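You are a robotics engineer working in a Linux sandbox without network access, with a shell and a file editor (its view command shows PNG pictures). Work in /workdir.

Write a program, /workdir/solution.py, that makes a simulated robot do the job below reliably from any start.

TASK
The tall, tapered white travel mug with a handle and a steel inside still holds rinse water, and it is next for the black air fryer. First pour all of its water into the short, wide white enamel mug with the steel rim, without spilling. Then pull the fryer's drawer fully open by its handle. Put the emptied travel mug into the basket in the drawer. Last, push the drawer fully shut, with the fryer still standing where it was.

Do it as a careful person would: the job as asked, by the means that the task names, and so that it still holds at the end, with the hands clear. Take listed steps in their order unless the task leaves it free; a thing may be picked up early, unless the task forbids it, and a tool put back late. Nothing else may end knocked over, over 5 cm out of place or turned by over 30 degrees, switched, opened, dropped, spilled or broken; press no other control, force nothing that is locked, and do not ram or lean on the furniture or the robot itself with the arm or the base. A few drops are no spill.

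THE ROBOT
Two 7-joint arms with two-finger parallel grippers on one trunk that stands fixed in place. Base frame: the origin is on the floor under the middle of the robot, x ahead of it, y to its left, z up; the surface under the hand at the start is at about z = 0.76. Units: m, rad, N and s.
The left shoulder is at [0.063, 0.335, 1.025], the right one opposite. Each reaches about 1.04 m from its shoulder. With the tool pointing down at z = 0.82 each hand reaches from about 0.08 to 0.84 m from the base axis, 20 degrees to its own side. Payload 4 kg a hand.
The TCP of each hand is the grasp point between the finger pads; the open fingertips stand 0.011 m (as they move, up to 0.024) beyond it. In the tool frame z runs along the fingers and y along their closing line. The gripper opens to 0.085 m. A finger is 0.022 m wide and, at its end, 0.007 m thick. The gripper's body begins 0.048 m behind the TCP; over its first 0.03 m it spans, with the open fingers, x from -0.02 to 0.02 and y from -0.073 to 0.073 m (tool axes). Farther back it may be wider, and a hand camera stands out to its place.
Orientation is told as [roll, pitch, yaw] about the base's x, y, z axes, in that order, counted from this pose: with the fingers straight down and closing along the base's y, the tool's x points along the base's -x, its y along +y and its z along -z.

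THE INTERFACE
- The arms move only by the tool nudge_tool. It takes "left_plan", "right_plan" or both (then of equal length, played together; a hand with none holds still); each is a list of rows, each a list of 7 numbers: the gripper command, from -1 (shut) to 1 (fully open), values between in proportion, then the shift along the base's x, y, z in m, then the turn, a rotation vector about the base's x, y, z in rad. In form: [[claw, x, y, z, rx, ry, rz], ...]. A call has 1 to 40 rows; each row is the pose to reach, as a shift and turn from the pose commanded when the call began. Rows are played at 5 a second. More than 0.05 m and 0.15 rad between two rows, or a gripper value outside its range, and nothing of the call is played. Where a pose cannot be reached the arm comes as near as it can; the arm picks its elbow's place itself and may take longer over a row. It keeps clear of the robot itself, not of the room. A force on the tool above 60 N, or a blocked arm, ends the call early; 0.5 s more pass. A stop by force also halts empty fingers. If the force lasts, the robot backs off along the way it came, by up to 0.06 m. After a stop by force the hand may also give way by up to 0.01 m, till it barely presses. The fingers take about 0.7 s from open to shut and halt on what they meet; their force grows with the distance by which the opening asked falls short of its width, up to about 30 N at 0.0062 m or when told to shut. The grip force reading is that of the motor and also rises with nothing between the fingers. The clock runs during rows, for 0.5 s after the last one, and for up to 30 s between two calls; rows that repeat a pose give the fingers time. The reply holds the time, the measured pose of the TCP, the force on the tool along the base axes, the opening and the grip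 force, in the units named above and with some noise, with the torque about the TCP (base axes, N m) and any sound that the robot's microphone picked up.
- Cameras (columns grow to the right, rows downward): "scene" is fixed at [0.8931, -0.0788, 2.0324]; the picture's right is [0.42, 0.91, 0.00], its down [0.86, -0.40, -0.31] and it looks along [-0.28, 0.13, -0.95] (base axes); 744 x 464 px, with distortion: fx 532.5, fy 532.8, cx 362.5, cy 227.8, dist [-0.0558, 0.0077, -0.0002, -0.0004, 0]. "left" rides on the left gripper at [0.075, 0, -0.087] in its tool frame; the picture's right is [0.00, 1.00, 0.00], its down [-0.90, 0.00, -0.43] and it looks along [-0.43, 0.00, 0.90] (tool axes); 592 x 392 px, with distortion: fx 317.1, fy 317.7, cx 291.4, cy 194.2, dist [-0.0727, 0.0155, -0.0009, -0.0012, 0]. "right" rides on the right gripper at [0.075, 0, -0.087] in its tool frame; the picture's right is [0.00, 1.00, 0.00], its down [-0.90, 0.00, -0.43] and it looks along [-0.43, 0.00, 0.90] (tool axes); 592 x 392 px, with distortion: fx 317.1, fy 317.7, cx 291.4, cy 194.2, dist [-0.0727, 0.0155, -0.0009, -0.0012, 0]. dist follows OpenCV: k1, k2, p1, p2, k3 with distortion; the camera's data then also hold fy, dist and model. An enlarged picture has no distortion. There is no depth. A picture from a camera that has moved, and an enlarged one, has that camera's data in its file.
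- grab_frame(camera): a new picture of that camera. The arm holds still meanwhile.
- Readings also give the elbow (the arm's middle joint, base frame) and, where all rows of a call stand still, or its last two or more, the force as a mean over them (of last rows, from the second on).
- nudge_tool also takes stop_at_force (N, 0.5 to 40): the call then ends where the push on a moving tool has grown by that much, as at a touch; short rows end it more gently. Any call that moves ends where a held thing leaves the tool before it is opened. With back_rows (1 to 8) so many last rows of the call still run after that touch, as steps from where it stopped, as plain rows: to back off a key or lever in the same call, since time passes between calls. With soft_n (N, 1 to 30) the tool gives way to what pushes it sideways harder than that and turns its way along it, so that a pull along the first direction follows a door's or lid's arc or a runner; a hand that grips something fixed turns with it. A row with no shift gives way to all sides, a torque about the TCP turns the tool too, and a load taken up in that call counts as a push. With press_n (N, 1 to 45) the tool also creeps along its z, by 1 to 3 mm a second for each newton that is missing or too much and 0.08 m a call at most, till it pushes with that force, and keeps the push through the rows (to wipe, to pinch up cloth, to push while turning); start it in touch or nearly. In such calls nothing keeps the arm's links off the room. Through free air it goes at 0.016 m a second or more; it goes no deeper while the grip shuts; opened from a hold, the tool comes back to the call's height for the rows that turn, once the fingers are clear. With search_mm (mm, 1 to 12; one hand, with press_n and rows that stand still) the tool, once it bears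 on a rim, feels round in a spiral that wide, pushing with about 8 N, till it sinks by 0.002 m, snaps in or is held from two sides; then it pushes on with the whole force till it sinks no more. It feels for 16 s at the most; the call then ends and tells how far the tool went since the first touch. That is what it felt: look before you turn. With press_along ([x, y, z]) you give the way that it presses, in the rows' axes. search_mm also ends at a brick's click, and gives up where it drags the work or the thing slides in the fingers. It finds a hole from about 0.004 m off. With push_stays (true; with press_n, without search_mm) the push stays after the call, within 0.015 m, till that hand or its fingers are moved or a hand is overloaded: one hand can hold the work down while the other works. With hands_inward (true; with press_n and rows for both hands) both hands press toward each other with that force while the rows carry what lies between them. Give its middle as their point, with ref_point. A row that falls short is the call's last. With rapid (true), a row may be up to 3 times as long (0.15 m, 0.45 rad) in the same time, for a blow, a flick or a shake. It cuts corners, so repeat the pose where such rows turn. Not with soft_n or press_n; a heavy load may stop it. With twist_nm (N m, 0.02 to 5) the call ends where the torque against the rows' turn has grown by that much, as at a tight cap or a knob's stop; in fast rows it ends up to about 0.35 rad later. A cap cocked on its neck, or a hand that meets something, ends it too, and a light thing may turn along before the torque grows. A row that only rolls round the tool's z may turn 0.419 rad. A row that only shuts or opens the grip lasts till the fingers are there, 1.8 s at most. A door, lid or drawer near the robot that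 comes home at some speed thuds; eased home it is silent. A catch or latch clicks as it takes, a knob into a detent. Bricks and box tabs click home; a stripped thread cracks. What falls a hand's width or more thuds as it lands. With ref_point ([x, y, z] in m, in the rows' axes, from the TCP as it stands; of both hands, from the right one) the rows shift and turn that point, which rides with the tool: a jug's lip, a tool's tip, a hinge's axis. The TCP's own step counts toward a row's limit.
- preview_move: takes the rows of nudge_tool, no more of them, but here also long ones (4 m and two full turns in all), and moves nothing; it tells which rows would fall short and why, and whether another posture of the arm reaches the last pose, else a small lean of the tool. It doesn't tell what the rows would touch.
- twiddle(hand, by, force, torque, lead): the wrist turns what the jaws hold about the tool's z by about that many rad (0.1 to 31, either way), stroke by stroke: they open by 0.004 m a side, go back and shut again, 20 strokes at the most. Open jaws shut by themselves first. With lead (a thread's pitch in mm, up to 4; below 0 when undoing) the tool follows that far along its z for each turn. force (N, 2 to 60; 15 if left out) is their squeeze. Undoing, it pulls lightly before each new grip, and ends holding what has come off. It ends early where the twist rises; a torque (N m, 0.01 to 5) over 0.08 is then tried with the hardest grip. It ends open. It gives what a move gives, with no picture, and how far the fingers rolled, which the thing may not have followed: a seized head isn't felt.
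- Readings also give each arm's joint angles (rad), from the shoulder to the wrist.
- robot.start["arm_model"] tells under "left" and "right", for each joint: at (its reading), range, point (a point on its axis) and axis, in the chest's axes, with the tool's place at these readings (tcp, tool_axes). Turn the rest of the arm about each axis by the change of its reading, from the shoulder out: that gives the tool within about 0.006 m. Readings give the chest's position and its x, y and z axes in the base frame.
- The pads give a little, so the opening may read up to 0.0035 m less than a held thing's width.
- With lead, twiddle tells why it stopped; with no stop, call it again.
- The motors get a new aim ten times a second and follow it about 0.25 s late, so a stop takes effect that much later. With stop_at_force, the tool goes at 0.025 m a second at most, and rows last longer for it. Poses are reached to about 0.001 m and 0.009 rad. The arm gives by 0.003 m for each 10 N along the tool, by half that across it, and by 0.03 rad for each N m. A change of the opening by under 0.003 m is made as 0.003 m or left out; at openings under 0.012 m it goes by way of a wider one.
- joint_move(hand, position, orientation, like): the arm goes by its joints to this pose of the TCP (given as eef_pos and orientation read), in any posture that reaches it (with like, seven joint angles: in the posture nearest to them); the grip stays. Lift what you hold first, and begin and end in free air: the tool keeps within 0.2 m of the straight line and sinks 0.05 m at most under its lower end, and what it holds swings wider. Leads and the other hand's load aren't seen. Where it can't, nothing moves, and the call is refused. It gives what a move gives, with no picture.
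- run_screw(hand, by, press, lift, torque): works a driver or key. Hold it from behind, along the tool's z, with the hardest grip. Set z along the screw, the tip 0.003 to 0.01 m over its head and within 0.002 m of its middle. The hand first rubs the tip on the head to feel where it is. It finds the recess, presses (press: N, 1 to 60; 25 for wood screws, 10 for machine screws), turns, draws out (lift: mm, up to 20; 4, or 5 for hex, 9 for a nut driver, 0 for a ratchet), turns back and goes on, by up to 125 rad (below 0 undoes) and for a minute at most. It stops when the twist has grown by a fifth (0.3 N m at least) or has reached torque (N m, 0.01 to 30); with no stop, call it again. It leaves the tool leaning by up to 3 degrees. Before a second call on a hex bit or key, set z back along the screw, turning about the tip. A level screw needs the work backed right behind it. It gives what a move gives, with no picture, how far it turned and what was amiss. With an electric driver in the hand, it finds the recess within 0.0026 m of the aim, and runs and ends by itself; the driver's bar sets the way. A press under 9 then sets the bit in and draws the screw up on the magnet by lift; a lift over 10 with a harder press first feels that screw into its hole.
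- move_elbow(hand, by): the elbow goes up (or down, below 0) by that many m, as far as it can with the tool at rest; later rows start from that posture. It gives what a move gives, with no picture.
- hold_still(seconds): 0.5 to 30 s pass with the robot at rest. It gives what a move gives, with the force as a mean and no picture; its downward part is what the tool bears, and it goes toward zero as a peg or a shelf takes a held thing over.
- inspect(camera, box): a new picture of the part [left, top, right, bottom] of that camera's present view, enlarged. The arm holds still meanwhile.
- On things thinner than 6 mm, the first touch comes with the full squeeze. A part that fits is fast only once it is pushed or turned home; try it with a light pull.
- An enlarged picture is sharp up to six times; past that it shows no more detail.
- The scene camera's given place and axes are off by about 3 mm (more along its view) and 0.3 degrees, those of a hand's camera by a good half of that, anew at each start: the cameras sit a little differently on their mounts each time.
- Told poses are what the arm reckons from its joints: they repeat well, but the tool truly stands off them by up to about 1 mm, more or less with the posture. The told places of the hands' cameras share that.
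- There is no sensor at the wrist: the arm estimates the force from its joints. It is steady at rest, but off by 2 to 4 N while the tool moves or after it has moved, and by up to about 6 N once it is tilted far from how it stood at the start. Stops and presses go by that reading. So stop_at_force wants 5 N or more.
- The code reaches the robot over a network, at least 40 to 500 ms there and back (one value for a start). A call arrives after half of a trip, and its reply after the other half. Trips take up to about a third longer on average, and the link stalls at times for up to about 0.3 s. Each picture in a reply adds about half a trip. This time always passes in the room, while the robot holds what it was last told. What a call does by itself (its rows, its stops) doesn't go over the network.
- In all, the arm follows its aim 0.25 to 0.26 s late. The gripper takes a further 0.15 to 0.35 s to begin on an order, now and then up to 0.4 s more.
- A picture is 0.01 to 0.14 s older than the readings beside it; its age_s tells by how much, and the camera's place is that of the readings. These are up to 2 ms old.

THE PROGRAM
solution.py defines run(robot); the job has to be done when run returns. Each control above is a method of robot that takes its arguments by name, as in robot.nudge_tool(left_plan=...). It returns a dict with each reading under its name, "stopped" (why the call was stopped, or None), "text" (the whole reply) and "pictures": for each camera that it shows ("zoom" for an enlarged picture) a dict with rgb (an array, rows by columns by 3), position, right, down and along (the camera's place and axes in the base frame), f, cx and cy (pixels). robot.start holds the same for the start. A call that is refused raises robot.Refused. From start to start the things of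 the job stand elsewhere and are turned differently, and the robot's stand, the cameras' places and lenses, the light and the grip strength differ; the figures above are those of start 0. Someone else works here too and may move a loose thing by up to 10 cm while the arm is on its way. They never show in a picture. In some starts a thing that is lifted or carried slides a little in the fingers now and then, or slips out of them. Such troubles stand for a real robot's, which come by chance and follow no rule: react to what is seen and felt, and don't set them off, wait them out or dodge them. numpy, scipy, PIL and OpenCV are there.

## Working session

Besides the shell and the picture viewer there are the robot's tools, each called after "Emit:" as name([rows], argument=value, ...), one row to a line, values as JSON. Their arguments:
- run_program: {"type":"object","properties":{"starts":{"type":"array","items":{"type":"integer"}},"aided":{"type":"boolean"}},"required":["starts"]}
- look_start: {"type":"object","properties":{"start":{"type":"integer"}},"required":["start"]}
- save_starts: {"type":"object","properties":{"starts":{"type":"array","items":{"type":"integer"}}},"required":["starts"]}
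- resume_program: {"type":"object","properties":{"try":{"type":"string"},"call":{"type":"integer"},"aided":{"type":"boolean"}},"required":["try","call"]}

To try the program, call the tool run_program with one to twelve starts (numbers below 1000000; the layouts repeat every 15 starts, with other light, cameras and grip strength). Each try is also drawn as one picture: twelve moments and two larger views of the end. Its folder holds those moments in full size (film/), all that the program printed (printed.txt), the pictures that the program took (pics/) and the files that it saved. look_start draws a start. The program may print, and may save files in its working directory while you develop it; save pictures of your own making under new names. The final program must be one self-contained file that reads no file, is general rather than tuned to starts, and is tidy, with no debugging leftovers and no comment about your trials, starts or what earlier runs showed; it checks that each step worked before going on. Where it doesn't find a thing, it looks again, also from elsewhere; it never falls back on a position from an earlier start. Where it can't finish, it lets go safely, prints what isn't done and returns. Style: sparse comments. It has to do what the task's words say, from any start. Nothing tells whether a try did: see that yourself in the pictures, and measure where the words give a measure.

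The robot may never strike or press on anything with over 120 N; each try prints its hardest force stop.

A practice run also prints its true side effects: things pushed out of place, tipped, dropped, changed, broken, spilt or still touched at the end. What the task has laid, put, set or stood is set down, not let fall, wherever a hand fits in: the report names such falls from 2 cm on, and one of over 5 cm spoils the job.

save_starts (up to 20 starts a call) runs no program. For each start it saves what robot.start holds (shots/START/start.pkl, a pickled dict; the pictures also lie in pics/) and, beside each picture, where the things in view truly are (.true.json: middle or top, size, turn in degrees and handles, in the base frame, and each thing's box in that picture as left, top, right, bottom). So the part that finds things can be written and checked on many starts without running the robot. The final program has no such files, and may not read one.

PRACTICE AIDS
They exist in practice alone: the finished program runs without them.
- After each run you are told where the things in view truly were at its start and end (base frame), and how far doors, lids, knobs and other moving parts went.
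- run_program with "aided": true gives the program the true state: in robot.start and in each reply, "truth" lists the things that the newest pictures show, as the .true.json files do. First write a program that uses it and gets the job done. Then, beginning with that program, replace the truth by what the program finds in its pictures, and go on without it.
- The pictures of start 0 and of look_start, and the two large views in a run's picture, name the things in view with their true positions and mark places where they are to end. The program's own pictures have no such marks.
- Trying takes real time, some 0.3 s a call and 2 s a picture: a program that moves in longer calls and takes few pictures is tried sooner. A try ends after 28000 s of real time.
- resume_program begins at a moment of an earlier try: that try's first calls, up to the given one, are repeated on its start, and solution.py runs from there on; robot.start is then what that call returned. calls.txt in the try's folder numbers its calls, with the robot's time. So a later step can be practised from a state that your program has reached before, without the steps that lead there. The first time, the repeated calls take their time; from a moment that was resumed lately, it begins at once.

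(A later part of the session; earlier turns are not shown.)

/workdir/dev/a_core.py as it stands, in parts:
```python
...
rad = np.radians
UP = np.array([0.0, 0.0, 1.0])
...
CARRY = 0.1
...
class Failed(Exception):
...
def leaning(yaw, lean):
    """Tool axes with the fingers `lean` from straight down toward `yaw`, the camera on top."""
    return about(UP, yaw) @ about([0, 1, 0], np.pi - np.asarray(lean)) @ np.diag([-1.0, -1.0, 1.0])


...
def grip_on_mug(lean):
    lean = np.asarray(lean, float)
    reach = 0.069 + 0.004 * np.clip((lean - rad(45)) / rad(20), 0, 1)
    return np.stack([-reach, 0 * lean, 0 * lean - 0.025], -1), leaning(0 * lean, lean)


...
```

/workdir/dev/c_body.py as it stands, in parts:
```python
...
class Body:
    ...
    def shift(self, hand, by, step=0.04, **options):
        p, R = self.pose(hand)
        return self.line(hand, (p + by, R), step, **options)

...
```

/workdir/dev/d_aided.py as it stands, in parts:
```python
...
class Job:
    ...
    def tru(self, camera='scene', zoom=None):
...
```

```bash
cd /workdir; ls; ls dev runs; cat dev/a_core.py
```

```text
dev
pics
runs
shots
solution.py
start0
dev:
a_core.py
base.py
c_body.py
d_aided.py
e1.py
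e2.py
e3.py
e4.py
e5.py
e6.py
e7.py
e_head.py
kin.py
plan0.py
plan1.py
planlib.py
sheet.py
t_plan.py
t_plan2.py
tri.py

runs:
002_start0
003_start0
004_start0
005_start0
006_start0
007_start0
008_start0
009_start0
010_start12
"""Pour the travel mug into the enamel mug, then shut it in the air fryer's basket."""
import itertools

import cv2
import numpy as np
from scipy import ndimage, optimize
from scipy.spatial.transform import Rotation

rad = np.radians
UP = np.array([0.0, 0.0, 1.0])
TOOL_DOWN = np.diag([-1.0, 1.0, -1.0])
CAMERA_IN_TOOL = np.array([0.075, 0.0, -0.087])
CAMERA_LEAN = np.arcsin(0.43)
POLE = np.array([[-0.05, 0.0, z] for z in np.arange(0.8, 1.65, 0.07)])
TABLE = 0.76

MUG_HEIGHT, MUG_RADIUS = 0.124, 0.042
CUP_HEIGHT, CUP_RADIUS = 0.078, 0.0415
STRAP_WIDTH = 0.016
FULL_TILT = rad(106)
CARRY = 0.1

BUTTON_HEIGHT = 0.193
BUTTON_TO_GRIP, BUTTON_TO_BASKET = 0.036, -0.159
GRIP_HEIGHT, BASKET_FLOOR, BASKET_RIM = 0.141, 0.046, 0.177
DRAWER_TRAVEL, DRAWER_HANDLE_WIDTH = 0.235, 0.035

OTHER = {"left": "right", "right": "left"}
SWIVELS = rad([-60, -40, -20, 0, 20, 40, 60])


class Failed(Exception):
    pass


# ---------------------------------------------------------------- geometry

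def unit(v):
    v = np.asarray(v, float)
    return v / np.linalg.norm(v, axis=-1, keepdims=True)


def dist(a, b):
    return np.linalg.norm(np.subtract(a, b), axis=-1)


def wrap(a):
    return (a + np.pi) % (2 * np.pi) - np.pi


def heading(a):
    a = np.asarray(a, float)
    return np.stack([np.cos(a), np.sin(a), 0 * a], -1)


def bearing(v):
    return np.arctan2(v[..., 1], v[..., 0])


def about(axis, angle):
    return Rotation.from_rotvec(np.asarray(axis, float) * np.asarray(angle, float)[..., None]).as_matrix()


def apply(R, v):
    return np.einsum("...ij,...j->...i", R, v)


def inverse(R):
    return np.swapaxes(R, -1, -2)


def turn_between(Ra, Rb):
    return Rotation.from_matrix(Rb @ Ra.T).as_rotvec()


def leaning(yaw, lean):
    """Tool axes with the fingers `lean` from straight down toward `yaw`, the camera on top."""
    return about(UP, yaw) @ about([0, 1, 0], np.pi - np.asarray(lean)) @ np.diag([-1.0, -1.0, 1.0])


def between(a, b, step, turn):
    """Poses from a (left out) to b, at most `step` and `turn` apart."""
    spin = turn_between(a[1], b[1])
    n = int(max(1, np.ceil(dist(a[0], b[0]) / step), np.ceil(np.linalg.norm(spin) / turn)))
    return [(a[0] + (b[0] - a[0]) * t, Rotation.from_rotvec(spin * t).as_matrix() @ a[1])
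            for t in np.arange(1, n + 1) / n]


# ---------------------------------------------------------------- arm model

class Arm:
    """Kinematics of one arm, for many postures at once."""

    def __init__(self, model, chest):
        self.at, self.range = np.array(model["at"]), np.array(model["range"])
        self.point, self.axis = np.array(model["point"]) + chest, unit(model["axis"])
        self.tcp, self.axes = np.array(model["tcp"]) + chest, np.array(model["tool_axes"]).T
        self.skew = np.array([np.cross(np.eye(3), a) for a in self.axis])
        tip, R, joints, axes = (x[0] for x in self.forward(np.zeros((1, 7))))
        self.upright, self.sign, self.shoulder = R, np.sign(axes.sum(1)), joints[1]
        self.upper, self.fore, self.hand = np.diff([joints[1, 2], joints[3, 2], joints[5, 2], tip[2]])
        self.column = self.shoulder - np.outer([0.0, 0.08, 0.16], UP)

    def forward(self, q):
        R, shift = np.broadcast_to(np.eye(3), (len(q), 3, 3)), 0.0
        joints, axes = [], []
        for i, K in enumerate(self.skew):
            joints.append(R @ self.point[i] + shift)
            axes.append(R @ self.axis[i])
            d = (q[:, i] - self.at[i])[:, None, None]
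            R = R @ (np.eye(3) + np.sin(d) * K + (1 - np.cos(d)) * (K @ K))
            shift = joints[-1] - R @ self.point[i]
        return R @ self.tcp + shift, R @ self.axes, np.stack(joints, 1), np.stack(axes, 1)

    def follow(self, q, p, R, rounds=2):
        """The postures nearest to q that reach the poses, and how far they miss."""
        for k in range(rounds + 1):
            tip, now, joints, axes = self.forward(q)
            error = np.hstack([p - tip, 0.15 * np.cross(inverse(now), inverse(R)).sum(1)])
            if k < rounds:
                Jt = np.concatenate([np.cross(axes, tip[:, None] - joints), 0.3 * axes], 2)
                step = Jt @ np.linalg.solve(inverse(Jt) @ Jt + 1e-4 * np.eye(6), error[..., None])
                q = np.clip(q + step[..., 0], *self.range.T)
        return q, np.linalg.norm(error, axis=1)

    def posture(self, p, R, swivel, flip):
        """Postures with the elbow `swivel` from straight up; `flip` picks the wrist's branch."""
        reach = p - self.hand * R[..., 2] - self.shoulder
        span = np.linalg.norm(reach, axis=-1, keepdims=True)
        along = np.broadcast_to(reach / span, (len(swivel), 3))
        side = unit(np.cross(UP, along))
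        out = np.cross(along, side) * np.cos(swivel)[:, None] + side * np.sin(swivel)[:, None]
        c = np.clip((self.upper ** 2 + span ** 2 - self.fore ** 2) / (2 * self.upper * span), -1, 0.995)
        upper = along * c + out * np.sqrt(1 - c * c)
        q, F = [], np.eye(3)
        for link, other in ((upper, 0), (unit(reach - upper * self.upper), 0), (R[..., 2], flip)):
            v = apply(inverse(F), link)
            q += [wrap(bearing(v) + np.pi * other), np.arccos(np.clip(v[:, 2], -1, 1)) * (1 - 2 * other)]
            F = F @ about(UP, q[-2]) @ about([0, 1, 0], q[-1])
        q.append(bearing((inverse(F) @ R @ self.upright.T)[..., 0]))
        return self.follow(np.clip(np.stack(q, 1) * self.sign, *self.range.T), p, R, 5)[0]

    def body(self, q):
        """Points along the upper arm (4), the forearm (4) and the hand (4), then the camera."""
        tip, R, joints, _ = self.forward(q)
        t = np.array([0.25, 0.5, 0.75, 1.0])[:, None]
        ends = [joints[:, 1], joints[:, 3], joints[:, 5], tip]
        links = [a[:, None] + (b - a)[:, None] * t for a, b in zip(ends, ends[1:])]
        return np.concatenate(links + [(tip + R @ CAMERA_IN_TOOL)[:, None]], 1)


class Trial:
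    """Plays many candidate motions on the arm model and keeps those with room to spare."""

    def __init__(self, arm, others, fryer, **choices):
        self.arm, self.others, self.fryer = arm, others, fryer
        grid = np.array(list(itertools.product(*choices.values())), float)
        self.data = dict(zip(choices, grid.T), room=np.ones(len(grid)))

    def __getitem__(self, name):
        return self.data[name]

    def keep(self, which):
        self.data = {k: v[which] for k, v in self.data.items()}

    def branch(self, **choices):
        grid = np.array(list(itertools.product(*choices.values())), float)
        n = len(self["room"])
        self.keep(np.repeat(np.arange(n), len(grid)))
        self.data.update(zip(choices, np.tile(grid, (n, 1)).T))

    def begin(self, p, R):
        self.data["first"] = self.data["q"] = self.arm.posture(p, R, self["swivel"], self["flip"])
        self.go(p, R)

    def go(self, p, R):
        q, miss = self.arm.follow(self["q"], p, R)
        body = self.arm.body(q)
        near = dist(body[:, :, None], self.others).min(2)
        beside = dist(body[:, 3:, :2], self.fryer[:2]) - 0.19
        margins = [
            (np.minimum(q - self.arm.range[:, 0], self.arm.range[:, 1] - q).min(1) - 0.06) / 0.35,
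            (q[:, 3] - 0.3) / 0.3,
            (0.004 - miss) / 0.003,
            (0.7 - np.abs(q - self["q"]).max(1)) / 0.35,
            (near.min(1) - 0.15) / 0.06,
            (dist(body[:, 7:, None], self.arm.column).min((1, 2)) - 0.15) / 0.06,
            (body[:, :9, 2].min(1) - TABLE - 0.17) / 0.06,
            np.maximum(beside, body[:, 3:, 2] - TABLE - 0.38).min(1) / 0.04,
        ]
        self.data.update(q=q, room=np.minimum(self["room"], np.min(margins, 0)))
        alive = self["room"] > 0
        if not alive.any():
            raise Failed("the arm has no room for the motion")
        self.keep(alive)

    def thin(self, count, cost=0.0):
        self.keep(np.argsort(cost - self["room"])[:count])

    def ranked(self, cost=0.0):
        score = self["room"] - cost
        return [dict({k: v[i] for k, v in self.data.items()}, score=score[i]) for i in np.argsort(-score)[:8]]


# ---------------------------------------------------------------- the mug's motions
# The mug's frame lies in the middle of its rim, z up its axis, x pointing away from its handle.

def grip_on_mug(lean):
    lean = np.asarray(lean, float)
    reach = 0.069 + 0.004 * np.clip((lean - rad(45)) / rad(20), 0, 1)
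    return np.stack([-reach, 0 * lean, 0 * lean - 0.025], -1), leaning(0 * lean, lean)


def tool_for(mug, grip):
    return mug[0] + apply(mug[1], grip[0]), mug[1] @ grip[1]


def pouring(cup, yaw, lip, tilt):
    """The mug's pose, tilted with the rim's point `lip` just over the cup's opening."""
    way = heading(yaw + lip)
    R = about(np.cross(UP, way), tilt + 0 * yaw) @ about(UP, yaw)
    over = np.interp(tilt, rad([0, 15, 30, 45, 60, 75, 90]), [0.14, 0.125, 0.085, 0.052, 0.036, 0.026, 0.02])
    return cup - 0.011 * way + over * UP - MUG_RADIUS * apply(R, heading(lip)), R
```

```bash
cd /workdir; cat dev/c_body.py; cat dev/d_aided.py
```

```text
# ---------------------------------------------------------------- the robot

class Body:
    """The robot's controls in absolute poses."""

    def __init__(self, robot):
        self.robot, self.now = robot, robot.start
        chest = np.array(robot.start["chest position"])
        self.arms = {h: Arm(m, chest) for h, m in robot.start["arm_model"].items()}
        self.claw = dict.fromkeys(OTHER, 1.0)

    def pose(self, hand):
        turn = Rotation.from_euler("xyz", self.now[hand + "_orientation"]).as_matrix()
        return np.array(self.now[hand + "_eef_pos"]), turn @ TOOL_DOWN

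    def joints(self, hand):
        return np.array(self.now[hand + "_joint angles"])

    def opening(self, hand):
        return self.now[hand + "_gripper_width"]

    def points(self, hand):
        arm = self.arms[hand]
        return np.vstack([arm.column, arm.body(self.joints(hand)[None])[0]])

    def rows(self, hand, poses):
        p0, R0 = self.pose(hand)
        return [[self.claw[hand], *map(float, p - p0), *map(float, turn_between(R0, R))] for p, R in poses]

    def play(self, hand, poses, **options):
        """Moves through the poses; False where the move was stopped or fell short."""
        dense = []
        for pose in poses:
            dense += between(dense[-1] if dense else self.pose(hand), pose, 0.045, 0.13)
        while dense:
            spins = np.cumsum([0.0] + [np.linalg.norm(turn_between(a[1], b[1])) for a, b in zip(dense, dense[1:])])
            count = min(40, int(np.searchsorted(spins, 2.4)))
            part, dense = dense[:count], dense[count:]
            self.now = self.robot.nudge_tool(**{hand + "_plan": self.rows(hand, part)}, **options)
            if self.now["stopped"] or "out of reach" in self.now["text"]:
                return False
        return True

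    def line(self, hand, pose, step=0.04, turn=0.12, **options):
        return self.play(hand, between(self.pose(hand), pose, step, turn), **options)

    def shift(self, hand, by, step=0.04, **options):
        p, R = self.pose(hand)
        return self.line(hand, (p + by, R), step, **options)

    def grip(self, hand, opening):
        self.claw[hand] = 2 * opening / 0.085 - 1
        self.now = self.robot.nudge_tool(**{hand + "_plan": [[self.claw[hand]] + [0.0] * 6]})

    def jump(self, hand, q):
        """Goes to the posture by the joints; False where the robot finds no way."""
        p, R = (x[0] for x in self.arms[hand].forward(q[None])[:2])
        angles = Rotation.from_matrix(R @ TOOL_DOWN).as_euler("xyz")
        try:
            self.now = self.robot.joint_move(hand=hand, position=p.tolist(), orientation=angles.tolist(),
                                             like=q.tolist())
        except self.robot.Refused:
            return False
        return not self.now["stopped"]

    def wait(self, seconds):
        self.now = self.robot.hold_still(seconds=seconds)

    def picture(self, camera):
        return self.robot.grab_frame(camera=camera)["pictures"][camera]


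class Spy:
    def __init__(s, robot): s.r = robot; s.start = robot.start; s.Refused = robot.Refused; s.truth = robot.start.get('truth'); s.n = 0
    def __getattr__(s, name):
        def f(**kw):
            s.n += 1
            try: x = getattr(s.r, name)(**kw)
            except s.Refused as e:
                print('  #', s.n, name, 'REFUSED', e); raise
            if 'clock' in x:
                h = kw.get('hand') or ('left' if 'left_plan' in kw else 'right')
                extra = [l for l in x['text'].split('\n') if not l.startswith(('left_', 'right_', 'chest', 'clock', 'left joints', 'right joints'))]
                print('  #', s.n, x['clock'], name[:5], h, x[h+'_eef_pos'], 'F', x[h+'_ft_force'], 'w', x[h+'_gripper_width'], x[h+'_gripper_force'], x['stopped'] or '', extra or '')
            if name in ('grab_frame', 'inspect'): s.truth = x.get('truth')
            return x
        return f


def project(pic, P):
    P = np.atleast_2d(P) - pic['position']
    z = P @ pic['along']
    return np.column_stack([pic['cx'] + pic['f']*(P @ pic['right'])/z, pic['cy'] + pic['f']*(P @ pic['down'])/z])


def upright(place, yaw):
    return place, about(UP, yaw)


class Job:
    def __init__(self, robot):
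        self.robot = robot; self.body = Body(robot)

    def tru(self, camera='scene', zoom=None):
        pic = self.body.picture(camera)
        T = {t['name']: t for t in self.robot.truth}
        if zoom is not None:
            u, v = project(pic, zoom)[0]; h = pic['f']*0.11/dist(pic['position'], zoom); H, W = pic['rgb'].shape[:2]
            try: self.robot.inspect(camera=camera, box=[int(max(0, u-h)), int(max(0, v-h)), int(min(W, u+h)), int(min(H, v+h))])
            except self.robot.Refused: pass
        out = []
        if 'travel mug' in T:
            a = T['travel mug']; out.append(('mug', a['centre'], a['yaw'], a['tilt']))
            self.mug = np.array(a['centre']) - 0.0175*heading(rad(a['yaw'])) + 0.062*UP; self.yaw = wrap(rad(a['yaw']) + np.pi)
        if 'enamel mug' in T:
            c = T['enamel mug']; out.append(('cup', c['centre'], c['yaw']))
            self.cup = np.array(c['centre']) - 0.0145*heading(rad(c['yaw'])) + 0.039*UP
        if 'air fryer drawer' in T:
            d = T['air fryer drawer']; out.append(('drawer', d['now'], d['handles'][0]))
            if not hasattr(self, 'out'):
                self.out = heading(rad(-113.4)); self.button = np.array(d['handles'][0]) - BUTTON_TO_GRIP*self.out; self.button[2] = TABLE + BUTTON_HEIGHT
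                self.fryer = self.button + BUTTON_TO_BASKET*self.out
        print('TRUE', self.robot.n, camera, out)

    def trial(self, hand, stowed=False, extra=None, **choices):
        other = self.body.arms[OTHER[hand]]
        if stowed:
            outward = [0.2, 0.5 * np.sign(other.shoulder[1]), 0.84]
            points = np.vstack([other.column, other.shoulder + np.outer([0.1, 0.2, 0.3, 0.4], outward)])
        else:
            points = self.body.points(OTHER[hand]) if extra is None else extra
        return Trial(self.body.arms[hand], np.vstack([POLE, points]), self.fryer, **choices)

    def picking(self, hand, leans, stowed):
        t = self.trial(hand, stowed, lean=rad(leans), swivel=SWIVELS, flip=[0, 1])
        for k, z in enumerate((0.13, 0.06, 0, 0.05, CARRY)):
            (t.go if k else t.begin)(*tool_for(upright(self.mug + z * UP, self.yaw), grip_on_mug(t["lean"])))
        return t

    def plan_pour(self, hand):
        t = self.picking(hand, [5, 20, 35, 50, 65], True)
        t.branch(spin=rad(np.arange(-180, 181, 20)))
        for u in np.linspace(0, 1, 19)[1:]:
            end = pouring(self.cup, self.yaw + t["spin"], 0.0, 0.0)[0]
            mug = upright((self.mug + CARRY * UP) * (1 - u) + end * u, self.yaw + u * t["spin"])
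            t.go(*tool_for(mug, grip_on_mug(t["lean"])))
        t.branch(lip=rad([-60, -40, -20, 0, 20, 40, 60]), drift=rad([-40, 0, 40]))
        for u in np.linspace(0, 1, 13):
            mug = pouring(self.cup, self.yaw + t["spin"] + u * t["drift"], t["lip"], u * FULL_TILT)
            t.go(*tool_for(mug, grip_on_mug(t["lean"])))
        return [dict(p, hand=hand) for p in t.ranked(0.05 * np.abs(t["spin"]) + 0.1 * np.abs(t["lean"] - rad(35)) + 0.1 * np.abs(t["drift"]))]

    def sweep(self, hand, q, poses):
        arm, q, pts = self.body.arms[hand], q[None], []
        for a, b in zip(poses, poses[1:]):
            for p, R in between(a, b, 0.06, 0.2):
                q = arm.follow(q, p, R)[0]; pts.append(arm.body(q)[0])
        return np.vstack(pts + [arm.column])

    def watch(self, hand, target, avoid):
        t = self.trial(hand, extra=avoid, around=rad(np.arange(0, 360, 20)), slant=rad([35, 45, 55]), away=[0.45, 0.55, 0.65], roll=rad([0, 60, -60, 180]), swivel=rad([-30, 0, 30]), flip=[0])
        view = leaning(t["around"], t["slant"])
        R = view @ about(UP, t["roll"]) @ about([0, 1, 0], CAMERA_LEAN)
        eye = target - view[..., 2] * t["away"][:, None]
        t.data['eye'] = eye
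        t.begin(eye - R @ CAMERA_IN_TOOL, R)
        tip = t.arm.forward(t['q'])[0]
        cost = 0.5*t['away'] + 0.03*np.abs(t['q'] - self.body.joints(hand)).sum(1) + 10*np.maximum(0, 1.08 - tip[:, 2]) + 10*np.maximum(0, 0.2 - t['eye'][:, 0])
        for c in t.ranked(cost):
            if self.body.jump(hand, c['q']): return
        raise Failed('no view')

    def take(self, hand, plan):
        b = self.body; grip = grip_on_mug(plan["lean"])
        b.grip(hand, 0.055)
        if not b.jump(hand, plan["first"]): raise Failed('jump')
        m0 = self.mug
        self.tru(hand, self.mug)
        if dist(m0, self.mug) > 0.02: print('MOVED'); return None
        p, R = tool_for(upright(self.mug, self.yaw), grip)
        b.line(hand, (p - 0.03 * R[:, 2] + 0.03*UP, R))
        m0 = self.mug
        self.tru(hand)
        if dist(m0, self.mug) > 0.01: print('MOVED LATE'); b.shift(hand, 0.08*UP); return None
        b.line(hand, (p, R), 0.005, stop_at_force=8)
        b.grip(hand, 0)
        self.tru(hand)
        self.home = self.mug
        if not b.shift(hand, CARRY * UP, 0.012): raise Failed('lift')
        self.tru(hand)
        return grip

    def release(self, hand):
        b = self.body
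        b.grip(hand, 0.045)
        R = b.pose(hand)[1]
        b.shift(hand, -0.03 * R[:, 2] + 0.02*UP, 0.015)
        b.shift(hand, 0.09 * UP)

    def basket_pose(self, yaw):
        place = self.button + (BUTTON_TO_BASKET + DRAWER_TRAVEL) * self.out + 0.025 * heading(yaw)
        place[..., 2] = TABLE + BASKET_FLOOR + MUG_HEIGHT
        return place, about(UP, yaw)

    def plan_load(self, stowed):
        t = self.picking('left', [25, 32], stowed)
        toward = bearing(self.basket_pose(0.0)[0] - t.arm.shoulder)
        t.branch(aim=toward + rad([-20, 0, 20]), turns=[-1, 0, 1])
        t.data['spin'] = wrap(t['aim'] - self.yaw) + 2*np.pi*t['turns']
        t.keep(np.abs(t['spin']) < 4.2)
        high = BASKET_RIM + 0.035
        for u in np.linspace(0, 1, 21)[1:]:
            end = self.basket_pose(t['aim'])[0]; end[:, 2] = TABLE + MUG_HEIGHT + high
            p = self.mug*(1-u) + end*u; p[:, 2] = TABLE + MUG_HEIGHT + min(high, CARRY + u*0.6)
            t.go(*tool_for(upright(p, self.yaw + u*t['spin']), grip_on_mug(t['lean'])))
        for z in (0.1, 0.05, 0):
            p, R = self.basket_pose(t['aim']); t.go(*tool_for((p + z*UP, R), grip_on_mug(t['lean'])))
        return t.ranked(0.05*np.abs(t['spin']))

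    def run(self):
        b = self.body
        self.tru('scene'); self.tru('scene', self.mug); self.tru('scene', self.cup); self.tru('scene', self.button)
        while True:
            plans = []
            for h in OTHER:
                try: plans += self.plan_pour(h)
                except Failed: pass
            plan = max(plans, key=lambda p: p['score']); hand = plan['hand']
            print(hand, {k: round(float(np.degrees(plan[k]))) for k in ('lean', 'swivel', 'spin', 'lip', 'drift')}, round(plan['room'], 2))
            grip = grip_on_mug(plan['lean']); yaw = self.yaw + plan['spin']
            def at(u): return tool_for(pouring(self.cup, yaw + u*plan['drift'], plan['lip'], u*FULL_TILT), grip)
            poses = [tool_for(upright(self.mug + z*UP, self.yaw), grip) for z in (0.13, 0, CARRY)]
            poses += [tool_for(upright((self.mug + CARRY*UP + pouring(self.cup, yaw, plan['lip'], 0.)[0])/2, self.yaw + plan['spin']/2), grip)]
            self.watch(OTHER[hand], self.cup, np.vstack([b.points(hand), self.sweep(hand, plan['first'], poses + [at(u) for u in np.linspace(0, 1, 7)])]))
            self.tru(OTHER[hand], self.cup)
            if self.take(hand, plan) is not None: break
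        ok = b.line(hand, poses[-1], 0.025, 0.1) and b.line(hand, at(0), 0.025, 0.1)
        self.tru(hand); self.tru(OTHER[hand], self.cup)
        if not ok: raise Failed('carry')
        for u0, u1, n in ((0, 0.36, 12), (0.36, 0.7, 22), (0.7, 1, 20)):
            ok = b.play(hand, [at(u) for u in np.linspace(u0, u1, n+1)[1:]])
            self.tru(hand)
            if u1 == 0.36: self.tru(OTHER[hand], self.cup); self.tru('scene', self.cup)
            if not ok: raise Failed('pour')
        b.wait(3)
        if not b.play(hand, [at(u) for u in np.linspace(1, 0, 22)[1:]]): raise Failed('untilt')
        self.tru(hand); self.tru(OTHER[hand], self.cup)
        # set down
        t = self.trial(hand, spin=rad(np.arange(-240, 241, 20)))
        t.data['q'] = np.tile(b.joints(hand), (len(t['spin']), 1))
        p0 = pouring(self.cup, yaw, plan['lip'], 0.)[0]
        for u in np.linspace(0, 1, 21)[1:]: t.go(*tool_for(upright(p0*(1-u) + (self.home + CARRY*UP)*u, yaw + u*t['spin']), grip))
        for z in (0.05, 0): t.go(*tool_for(upright(self.home + z*UP, yaw + t['spin']), grip))
        best = (-1, 0)
        for spin, room in zip(t['spin'], t['room']):
            self.mug, self.yaw = self.home, wrap(yaw + spin)
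            try: best = max(best, (min(room, self.plan_load(True)[0]['score']) - 0.03*abs(spin), spin))
            except Failed: pass
        print('set down', best)
        ok = b.play(hand, [tool_for(upright(p0*(1-u) + (self.home + CARRY*UP)*u, yaw + u*best[1]), grip) for u in np.linspace(0, 1, 20)[1:]])
        if not ok: raise Failed('back')
        self.tru(hand)
        b.line(hand, tool_for(upright(self.home + 0.012*UP, yaw + best[1]), grip), 0.02)
        b.shift(hand, -0.02*UP, 0.002, stop_at_force=6)
        self.release(hand)
        self.tru(hand)
        # drawer
        R = leaning(bearing(-self.out), rad(55)); G = self.button + BUTTON_TO_GRIP*self.out + (GRIP_HEIGHT - BUTTON_HEIGHT)*UP
        t = self.trial('right', True, swivel=SWIVELS, flip=[0, 1]); t.fryer = t.fryer + 1
        poses = [(G + 0.2*self.out + 0.2*UP, R), (G - 0.12*R[:, 2], R), (G - 0.06*R[:, 2], R)] + [(G + s*self.out, R) for s in np.linspace(0, 0.24, 5)]
        t.begin(*poses[0])
        for p in poses[1:]: t.go(*p)
        dp = t.ranked(0.1*np.abs(t['swivel']))[0]; print('drawer', dp['room'], dp['swivel'])
        self.watch('left', self.mug, np.vstack([b.points('right'), self.sweep('right', dp['first'], poses)]))
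        self.tru('left', self.mug)
        b.grip('right', 0.07)
        if not b.jump('right', dp['first']): raise Failed('jump')
        self.tru('right', self.button)
        b.line('right', poses[1]); self.tru('right', self.button)
        b.line('right', poses[2]); b.line('right', poses[3], 0.005, stop_at_force=8)
        b.grip('right', 0); G = b.pose('right')[0]
        for s in (0.002, 0.004, 0.006, 0.009, 0.012, 0.02):
            b.line('right', (G + s*self.out, R), 0.001)
        self.tru('scene')
        b.line('right', (G + 0.228*self.out, R), 0.012, soft_n=5)
        b.shift('right', 0.015*self.out, 0.0006, stop_at_force=6)
        print('travel', (b.pose('right')[0] - G) @ self.out)
        self.tru('scene', self.button + 0.08*self.out)
        while True:
            plan = self.plan_load(False)[0]; print('load', {k: round(float(np.degrees(plan[k]))) for k in ('lean', 'swivel', 'spin', 'aim')}, round(plan['room'], 2))
            grip = self.take('left', plan)
            if grip is not None: break
        self.mug = self.home; yaw = plan['aim'] - plan['spin']
        high = BASKET_RIM + 0.035; poses = []
        for u in np.linspace(0, 1, 21)[1:]:
            end = self.basket_pose(plan['aim'])[0]
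            p = self.mug*(1-u) + end*u; p[2] = TABLE + MUG_HEIGHT + min(high, CARRY + u*0.6)
            poses.append(tool_for(upright(p, yaw + u*plan['spin']), grip))
        if not b.play('left', poses): raise Failed('to basket')
        self.tru('left')
        p, M = self.basket_pose(plan['aim'])
        b.line('left', tool_for((p + 0.012*UP, M), grip), 0.005, stop_at_force=8)
        b.shift('left', -0.02*UP, 0.002, stop_at_force=6)
        self.tru('left')
        self.release('left')
        self.tru('left')
        b.shift('left', -0.2*heading(plan['aim']) + 0.03*UP)
        self.tru('left', p)
        b.line('right', (G + 0.008*self.out, R), 0.012, soft_n=5)
        for s in (0.005, 0.002, 0, -0.001, -0.002):
            b.line('right', (G + s*self.out, R), 0.001)
        b.grip('right', 0.07)
        b.shift('right', -0.12*R[:, 2])
        self.tru('right', self.button); self.tru('scene', self.button)


def run(robot):
    job = Job(Spy(robot))
    try: job.run()
    except Failed as e:
        print('FAILED', e)
        for c in ('left', 'right', 'scene'): job.tru(c)
```

```bash
cd /workdir; cat dev/e7.py; cat dev/tri.py dev/base.py dev/sheet.py dev/t_plan2.py; cat start0/pics/000_scene.json; cat shots/0/pics/*scene.true.json | head -c 3500
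```

```text
import io, contextlib
def run(robot):
    job = Job(Spy(robot)); b = job.body
    quiet = lambda: contextlib.redirect_stdout(io.StringIO())
    first = True
    for lean, r_, z_ in ((65, .074, .090), (65, .068, .090), (45, .070, .099), (45, .066, .096), (45, .074, .104), (30, .069, .099), (30, .063, .100), (30, .064, .110), (15, .058, .104), (0, .054, .104), (20, .069, .099)):
      out = []
      with quiet():
        job.tru('left')
        grip = (np.array([-r_, 0, z_ - 0.124]), leaning(0., rad(lean)))
        mug, yaw = job.mug, job.yaw
        def at(z): return tool_for(upright(mug + z*UP, yaw), grip)
        Rp = leaning(yaw + np.pi, rad(55)); far = mug + 0.04*heading(yaw) + 0.02*UP - 0.020*Rp[:, 2] + 0.0063*UP
        if first:
            t = job.trial('right', True, swivel=SWIVELS, flip=[0]); t.begin(far + 0.1*UP + 0.08*heading(yaw), Rp); b.jump('right', t.ranked(0.1*abs(t['swivel']))[0]['q']); b.grip('right', 0)
            t = job.trial('left', True, swivel=SWIVELS, flip=[0]); t.begin(*tool_for(upright(mug + 0.1*UP, yaw), grip_on_mug(rad(30)))); t.go(*tool_for(upright(mug + 0.04*UP, yaw), grip_on_mug(rad(30)))); b.jump('left', t.ranked(0.1*abs(t['swivel']))[0]['q']); b.grip('left', 0.04)
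            first = False
        p, R = at(0)
        ok = b.line('left', (p + 0.05*UP - 0.03*R[:, 2], R)) and b.line('left', (p - 0.02*R[:, 2], R)) and b.line('left', (p, R), 0.004, stop_at_force=8)
        b.grip('left', 0); out += [ok, b.opening('left')]
        b.shift('left', 0.02*UP, 0.005)
        b.picture('left'); out.append([t['tilt'] for t in job.robot.truth if t['name'] == 'travel mug'])
        ok = b.line('right', (far + 0.012*UP, Rp), 0.03); out.append(ok)
        b.wait(0.5); t0 = np.array(b.now['left_wrist_torque']) @ R[:, 1]; f0 = b.now['left_ft_force'][2]
        seq = []
        for k in np.arange(0.004, -0.013, -0.0015):
            b.line('right', (far + k*UP, Rp)); seq.append(round(float(t0 - np.array(b.now['left_wrist_torque']) @ R[:, 1]), 2))
        b.line('right', (far + 0.1*UP + 0.08*heading(yaw), Rp))
        b.picture('left'); out.append([t['tilt'] for t in job.robot.truth if t['name'] == 'travel mug'])
        b.line('left', (p + 0.003*UP, R), 0.004, stop_at_force=10)
        b.grip('left', 0.04)
        b.line('left', (p + 0.05*UP - 0.03*R[:, 2], R))
      print(lean, r_, z_, out, round(t0, 2), seq)
import json, numpy as np, cv2
from PIL import Image
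from base import *
def load(path):
    d = json.load(open(path.replace('.png', '.json')))
    d = {k: (np.array(v) if isinstance(v, list) else v) for k, v in d.items()}
    d['rgb'] = np.array(Image.open(path).convert('RGB')); return d
def ray(pic, u, v):
    x = (u - pic['cx'])/pic['f']; y = (v - pic['cy'])/pic.get('fy', pic['f'])
    if pic.get('dist') is not None:
        x, y = cv2.undistortPoints(np.array([[[x, y]]], float), np.eye(3), np.array(pic['dist'], float))[0, 0]
    return unit(pic['along'] + x*pic['right'] + y*pic['down'])
def on_plane(pic, u, v, p0, n):
    d = ray(pic, u, v); return pic['position'] + d*np.dot(np.array(p0)-pic['position'], n)/np.dot(d, n)
def tri(obs):
    A = np.zeros((3,3)); b = np.zeros(3)
    for pic, u, v in obs:
        d = ray(pic, u, v); M = np.eye(3)-np.outer(d, d); A += M; b += M@pic['position']
    return np.linalg.solve(A, b)
import numpy as np, cv2, time, pickle
from scipy.spatial.transform import Rotation as Rot, Slerp
R0 = np.diag([-1., 1., -1.])
def unit(v):
    v = np.asarray(v, float); return v / np.linalg.norm(v)
def rpy2R(o): return Rot.from_euler('xyz', o).as_matrix() @ R0
def R2rpy(R): return Rot.from_matrix(R @ R0).as_euler('xyz')
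def frame(z, xhint):
    z = unit(z); x = unit(np.asarray(xhint, float) - z * np.dot(xhint, z))
    return np.column_stack([x, np.cross(z, x), z])
def project(pic, P):
    P = np.atleast_2d(P) - pic['position']
    z = P @ pic['along']; x = P @ pic['right'] / z; y = P @ pic['down'] / z
    d = pic.get('dist')
    if d is not None:
        r2 = x*x + y*y; k = 1 + d[0]*r2 + d[1]*r2*r2 + d[4]*r2**3
        x, y = x*k + 2*d[2]*x*y + d[3]*(r2+2*x*x), y*k + d[2]*(r2+2*y*y) + 2*d[3]*x*y
    return np.column_stack([pic['cx'] + pic['f']*x, pic['cy'] + pic.get('fy', pic['f'])*y])
class Bot:
    def __init__(s, robot):
        s.r = robot; s.last = robot.start
        s.cmd = {h: s.pose(h) for h in ('left', 'right')}; s.claw = {h: 1.0 for h in ('left', 'right')}
    def pose(s, h): return np.array(s.last[h+'_eef_pos']), rpy2R(s.last[h+'_orientation'])
    def move(s, h, p, R=None, claw=None, v=0.04, w=0.14, **kw):
        p0, Ra = s.cmd[h]; R = Ra if R is None else R; p = np.array(p, float)
        if claw is not None: s.claw[h] = claw
        rv = Rot.from_matrix(R @ Ra.T).as_rotvec()
        n = max(1, int(np.ceil(max(np.linalg.norm(p-p0)/v, np.linalg.norm(rv)/w))))
        for a in range(0, n, 40):
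            rows = [[s.claw[h], *((p-p0)*(i+1)/n), *(rv*(i+1)/n)] for i in range(min(40, n-a))]
            s.last = s.r.nudge_tool(**{h+'_plan': rows}, **kw)
            if s.last['stopped']: break
        s.cmd[h] = (p, R) if not (s.last['stopped'] or 'out of reach' in s.last['text']) else s.pose(h)
        print(h, 'move', np.round(p, 3), '->', s.last[h+'_eef_pos'], s.last[h+'_orientation'], s.last[h+'_ft_force'], s.last[h+'_gripper_width'], s.last['stopped'], s.last[h+'_joint angles'])
        return s.last
    def jmove(s, h, p, R, like=None):
        kw = {} if like is None else dict(like=list(map(float, like)))
        s.last = s.r.joint_move(hand=h, position=list(map(float, p)), orientation=list(map(float, R2rpy(R))), **kw)
        s.cmd[h] = (np.array(p, float), R)
        print(h, 'jmove', np.round(p, 3), '->', s.last[h+'_eef_pos'], s.last[h+'_orientation'], s.last['stopped'], s.last[h+'_joint angles'])
    def zoom(s, cam, P, half):
        pic = s.r.grab_frame(camera=cam)['pictures'][cam]
        u, v = project(pic, P)[0]; H, W = pic['rgb'].shape[:2]
        box = [int(max(0, u-half)), int(max(0, v-half)), int(min(W, u+half)), int(min(H, v+half))]
        return s.r.inspect(camera=cam, box=box)
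import sys
from PIL import Image
out=sys.argv[1]; cols=int(sys.argv[2]); fs=sys.argv[3:]
ims=[Image.open(f).convert('RGB') for f in fs]
w=max(i.width for i in ims); h=max(i.height for i in ims)
rows=(len(ims)+cols-1)//cols
W=Image.new('RGB',(w*cols,h*rows))
for k,i in enumerate(ims): W.paste(i,((k%cols)*w,(k//cols)*h))
W.save(out)
src=open('t_plan.py').read().split('if __name__')[0]
core=open('a_core.py').read().replace('        self.data.update(q=q, room=','''        self.n = getattr(self,'n',0)+1
        self.data['why'] = np.where(np.min(margins,0) < self['room'], np.argmin(margins,0)+self.n/100, self.data.get('why',-1))
        self.data.update(q=q, room=''')
exec(core); exec(src.replace("exec(open('a_core.py').read())",""))
def plan(h, mug, hdl, cup, fryer, leans):
    o = 'left' if h == 'right' else 'right'
    others = np.vstack([POLE, A[o].column, A[o].shoulder + np.outer([0.1, 0.2, 0.3, 0.4], [0.2, 0.5*np.sign(A[o].shoulder[1]), 0.84])])
    t = Trial(A[h], others, fryer, lean=rad(leans), swivel=rad([-60, -40, -20, 0, 20, 40, 60]), flip=[0, 1])
    yaw = hdl + np.pi
    def tool(p, R): return tool_for((p, R), grip_on_mug(t['lean']))
    M = about(UP, yaw)
    t.begin(*tool(mug + 0.12*UP, M))
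    for z in (0.06, 0, 0.05, 0.1): t.go(*tool(mug + z*UP, M))
    t.branch(spin=rad(np.arange(-180, 181, 20)))
    for u in np.linspace(0, 1, 19)[1:]:
        p1 = cup + 0.14*UP - 0.053*heading(yaw + t['spin'])
        t.go(*tool((mug + 0.1*UP)*(1-u) + p1*u, about(UP, yaw + u*t['spin'])))
    t.branch(lip=rad([-70, -45, -20, 0, 20, 45, 70]), drift=rad(DR))
    for a in np.linspace(0, FULL_TILT, 13):
        t.go(*tool(*pouring(cup, yaw + t['spin'] + t['drift']*a/FULL_TILT, t['lip'], a)))
    return t.ranked(0.05*np.abs(t['spin']) + 0.1*np.abs(t['lean'] - rad(35))+0.1*np.abs(t['drift']))[0]
for i in range(15):
    mug, ya, cup, yb, hd = truth(i); fryer = hd + [0.08, 0.182, 0]
    print(i, mug, cup, round(np.degrees(ya)))
    for DR in ([0], [-40, 0, 40]):
      for h, leans in (('left', [5, 20, 35, 50, 65]), ('right', [5, 20, 35, 50, 65])):
        t0 = time.time()
        try:
            b = plan(h, mug, ya, cup, fryer, leans)
            if b['room']>0.3: print('   ', h, [round(float(np.degrees(b[k]))) for k in ('lean', 'swivel', 'spin', 'lip', 'drift')], round(b['room'], 2), round(b['why'],2), b['first'], round(time.time()-t0, 1))
        except Failed as e: pass
{"position": [0.8931, -0.0788, 2.0324], "right": [0.421, 0.9071, 0.0], "down": [0.8613, -0.3998, -0.3136], "along": [-0.2845, 0.132, -0.9495], "f": 532.5, "cx": 362.5, "cy": 227.8, "fy": 532.8, "dist": [-0.0558, 0.0077, -0.0002, -0.0004, 0], "model": "radial", "age_s": 0.032}{"time_s": 0.0, "things": [{"name": "travel mug", "centre": [0.369, 0.175, 0.822], "size": [0.119, 0.084, 0.124], "yaw": 158.0, "tilt": 0, "foot_top_z": [0.76, 0.884], "box": [350, 128, 387, 184]}, {"name": "enamel mug", "centre": [0.341, -0.292, 0.799], "size": [0.112, 0.083, 0.078], "yaw": -171.0, "tilt": 0, "foot_top_z": [0.76, 0.838],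 "box": [170, 203, 213, 249]}, {"name": "air fryer drawer", "centre": [0.853, 0.206, 0.864], "handles": [[0.806, 0.098, 0.901]], "moves": "slides", "axis": [-0.4, -0.92, 0.0], "now": 0.0, "shut_open": [0.0, 0.235], "box": [411, 267, 489, 379]}]}
```

View /workdir/start0/pics/000_scene.png

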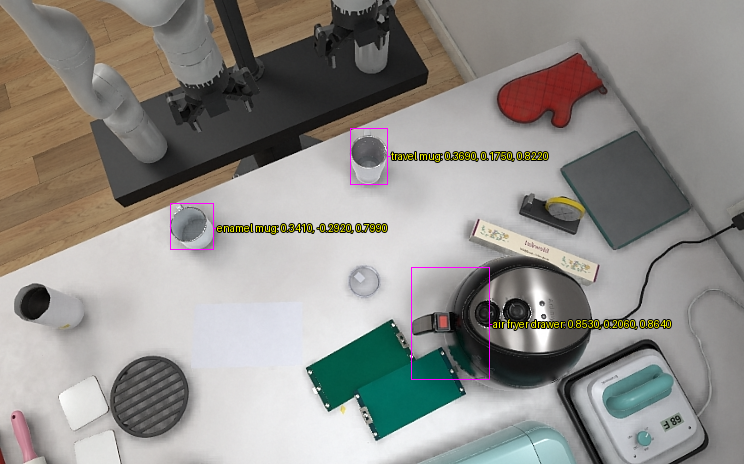

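```bash
cd /workdir; python3 - <<'E'
s=open('dev/a_core.py').read()
old=s[s.index('def grip_on_mug'):s.index('def tool_for')]
new='''def grip_on_mug(lean):
    """The pads pinch the top of the handle and the fingertips brace against the wall under it."""
    lean = np.asarray(lean, float)
    known = rad([15, 30, 45])
    reach, drop = np.interp(lean, known, [0.058, 0.0625, 0.065]), np.interp(lean, known, [0.02, 0.024, 0.028])
    return np.stack([-reach, 0 * lean, -drop], -1), leaning(0 * lean, lean)


'''
open('dev/a_core.py','w').write(s.replace(old,new))
s=open('dev/d_aided.py').read()
s=s.replace("[5, 20, 35, 50, 65]","[15, 25, 35, 45]").replace('np.abs(t["lean"] - rad(35))','np.abs(t["lean"] - rad(25))')
s=s.replace("class Spy:","""_print = print
def print(*a):
    with open('log.txt', 'a') as f: _print(*a, file=f)
    if a[0] in ('FAILED', 'MOVED', 'MOVED LATE'): _print(*a)


class Spy:""")
s=s.replace("""        if not b.shift(hand, CARRY * UP, 0.012): raise Failed('lift')
""","""        if not b.shift(hand, 0.02 * UP, 0.005): raise Failed('lift')
        self.tru(hand)
        if not b.shift(hand, (CARRY - 0.02) * UP, 0.012): raise Failed('lift2')
""")
open('dev/d_aided.py','w').write(s)
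E
cat dev/a_core.py dev/c_body.py dev/d_aided.py > solution.py
```

```text
(no output)
```

Emit:
run_program(starts=[0], aided=true)

```text
start 0: the program ran to its end; ended at 211 s after 112 calls; force stops 0; side effects: none; picture: runs/011_start0/film.png
truly, at the start (base frame, m): travel mug middle [0.369, 0.175, 0.822], turned 158.0 degrees; enamel mug middle [0.341, -0.292, 0.799], turned -171.0 degrees; air fryer drawer middle [0.853, 0.206, 0.864], slid to 0.0 (shut 0.0, open 0.235)
truly, at the end (base frame, m): travel mug middle [0.89, 0.273, 0.87], turned 141.0 degrees; enamel mug middle [0.341, -0.292, 0.799], turned -171.0 degrees; air fryer drawer middle [0.853, 0.206, 0.864], slid to 0.0 (shut 0.0, open 0.235); button guard middle [0.82, 0.13, 0.956], slid to 0.0 (shut 0.0, open 0.022); basket release button middle [0.821, 0.131, 0.95], slid to -0.0 (shut 0.0, open 0.005); air fryer timer dial middle [0.847, 0.191, 1.045], turned to 0.0 degrees (shut 0.0, open 300.0); green silicone wrap hasp middle [0.807, 0.059, 0.774], turned to 128.0 degrees (shut 0.0, open -80.0); green silicone wrap latch bar middle [0.807, 0.061, 0.764], turned 95.0 degrees; green silicone wrap middle [0.816, -0.051, 0.762], its own corners [[0.88, -0.151, 0.766], [0.864, 0.058, 0.766], [0.752, 0.049, 0.766], [0.769, -0.16, 0.766]], 100% lying open; tumbler lid middle [0.642, 0.038, 0.768], turned -70.0 degrees; teal silicone wrap middle [0.921, 0.023, 0.763], its own corners [[0.859, 0.126, 0.766], [0.863, -0.082, 0.768], [0.982, -0.079, 0.766], [0.978, 0.128, 0.766]], 100% lying open; air fryer temperature dial middle [0.869, 0.239, 1.066], turned to 0.0 degrees (shut 0.0, open 240.0); teal silicone wrap hasp middle [0.923, -0.087, 0.775], turned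 to 124.0 degrees (shut 0.0, open -80.0); green silicone wrap hook bar middle [0.825, -0.166, 0.764], turned 95.0 degrees; teal silicone wrap latch bar middle [0.923, -0.088, 0.765], turned -89.0 degrees; heat tape piece middle [0.889, -0.13, 0.76], turned -42.0 degrees
truly, parts that move: air fryer drawer slides from 0 (shut) to 235 (open) mm: 0 at the start, 0 to 235 on the way, 0 at the end; air fryer timer dial turns from 0 (shut) to 300 (open) degrees: 0 at the start, 0 to 0 on the way, 0 at the end; button guard slides from 0 (shut) to 22 (open) mm: 0 at the start, 0 to 0 on the way, 0 at the end; basket release button slides from 0 (shut) to 5 (open) mm: -0 at the start, -0 to -0 on the way, -0 at the end; air fryer temperature dial turns from 0 (shut) to 240 (open) degrees: 0 at the start, 0 to 0 on the way, 0 at the end; green silicone wrap hasp turns from 0 (shut) to -80 (open) degrees: 128 at the start, 128 to 128 on the way, 128 at the end; tape drum turns from 0 (shut) to 360 (open) degrees: -0 at the start, -0 to -0 on the way, -0 at the end; teal silicone wrap hasp turns from 0 (shut) to -80 (open) degrees: 124 at the start, 124 to 124 on the way, 124 at the end
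```

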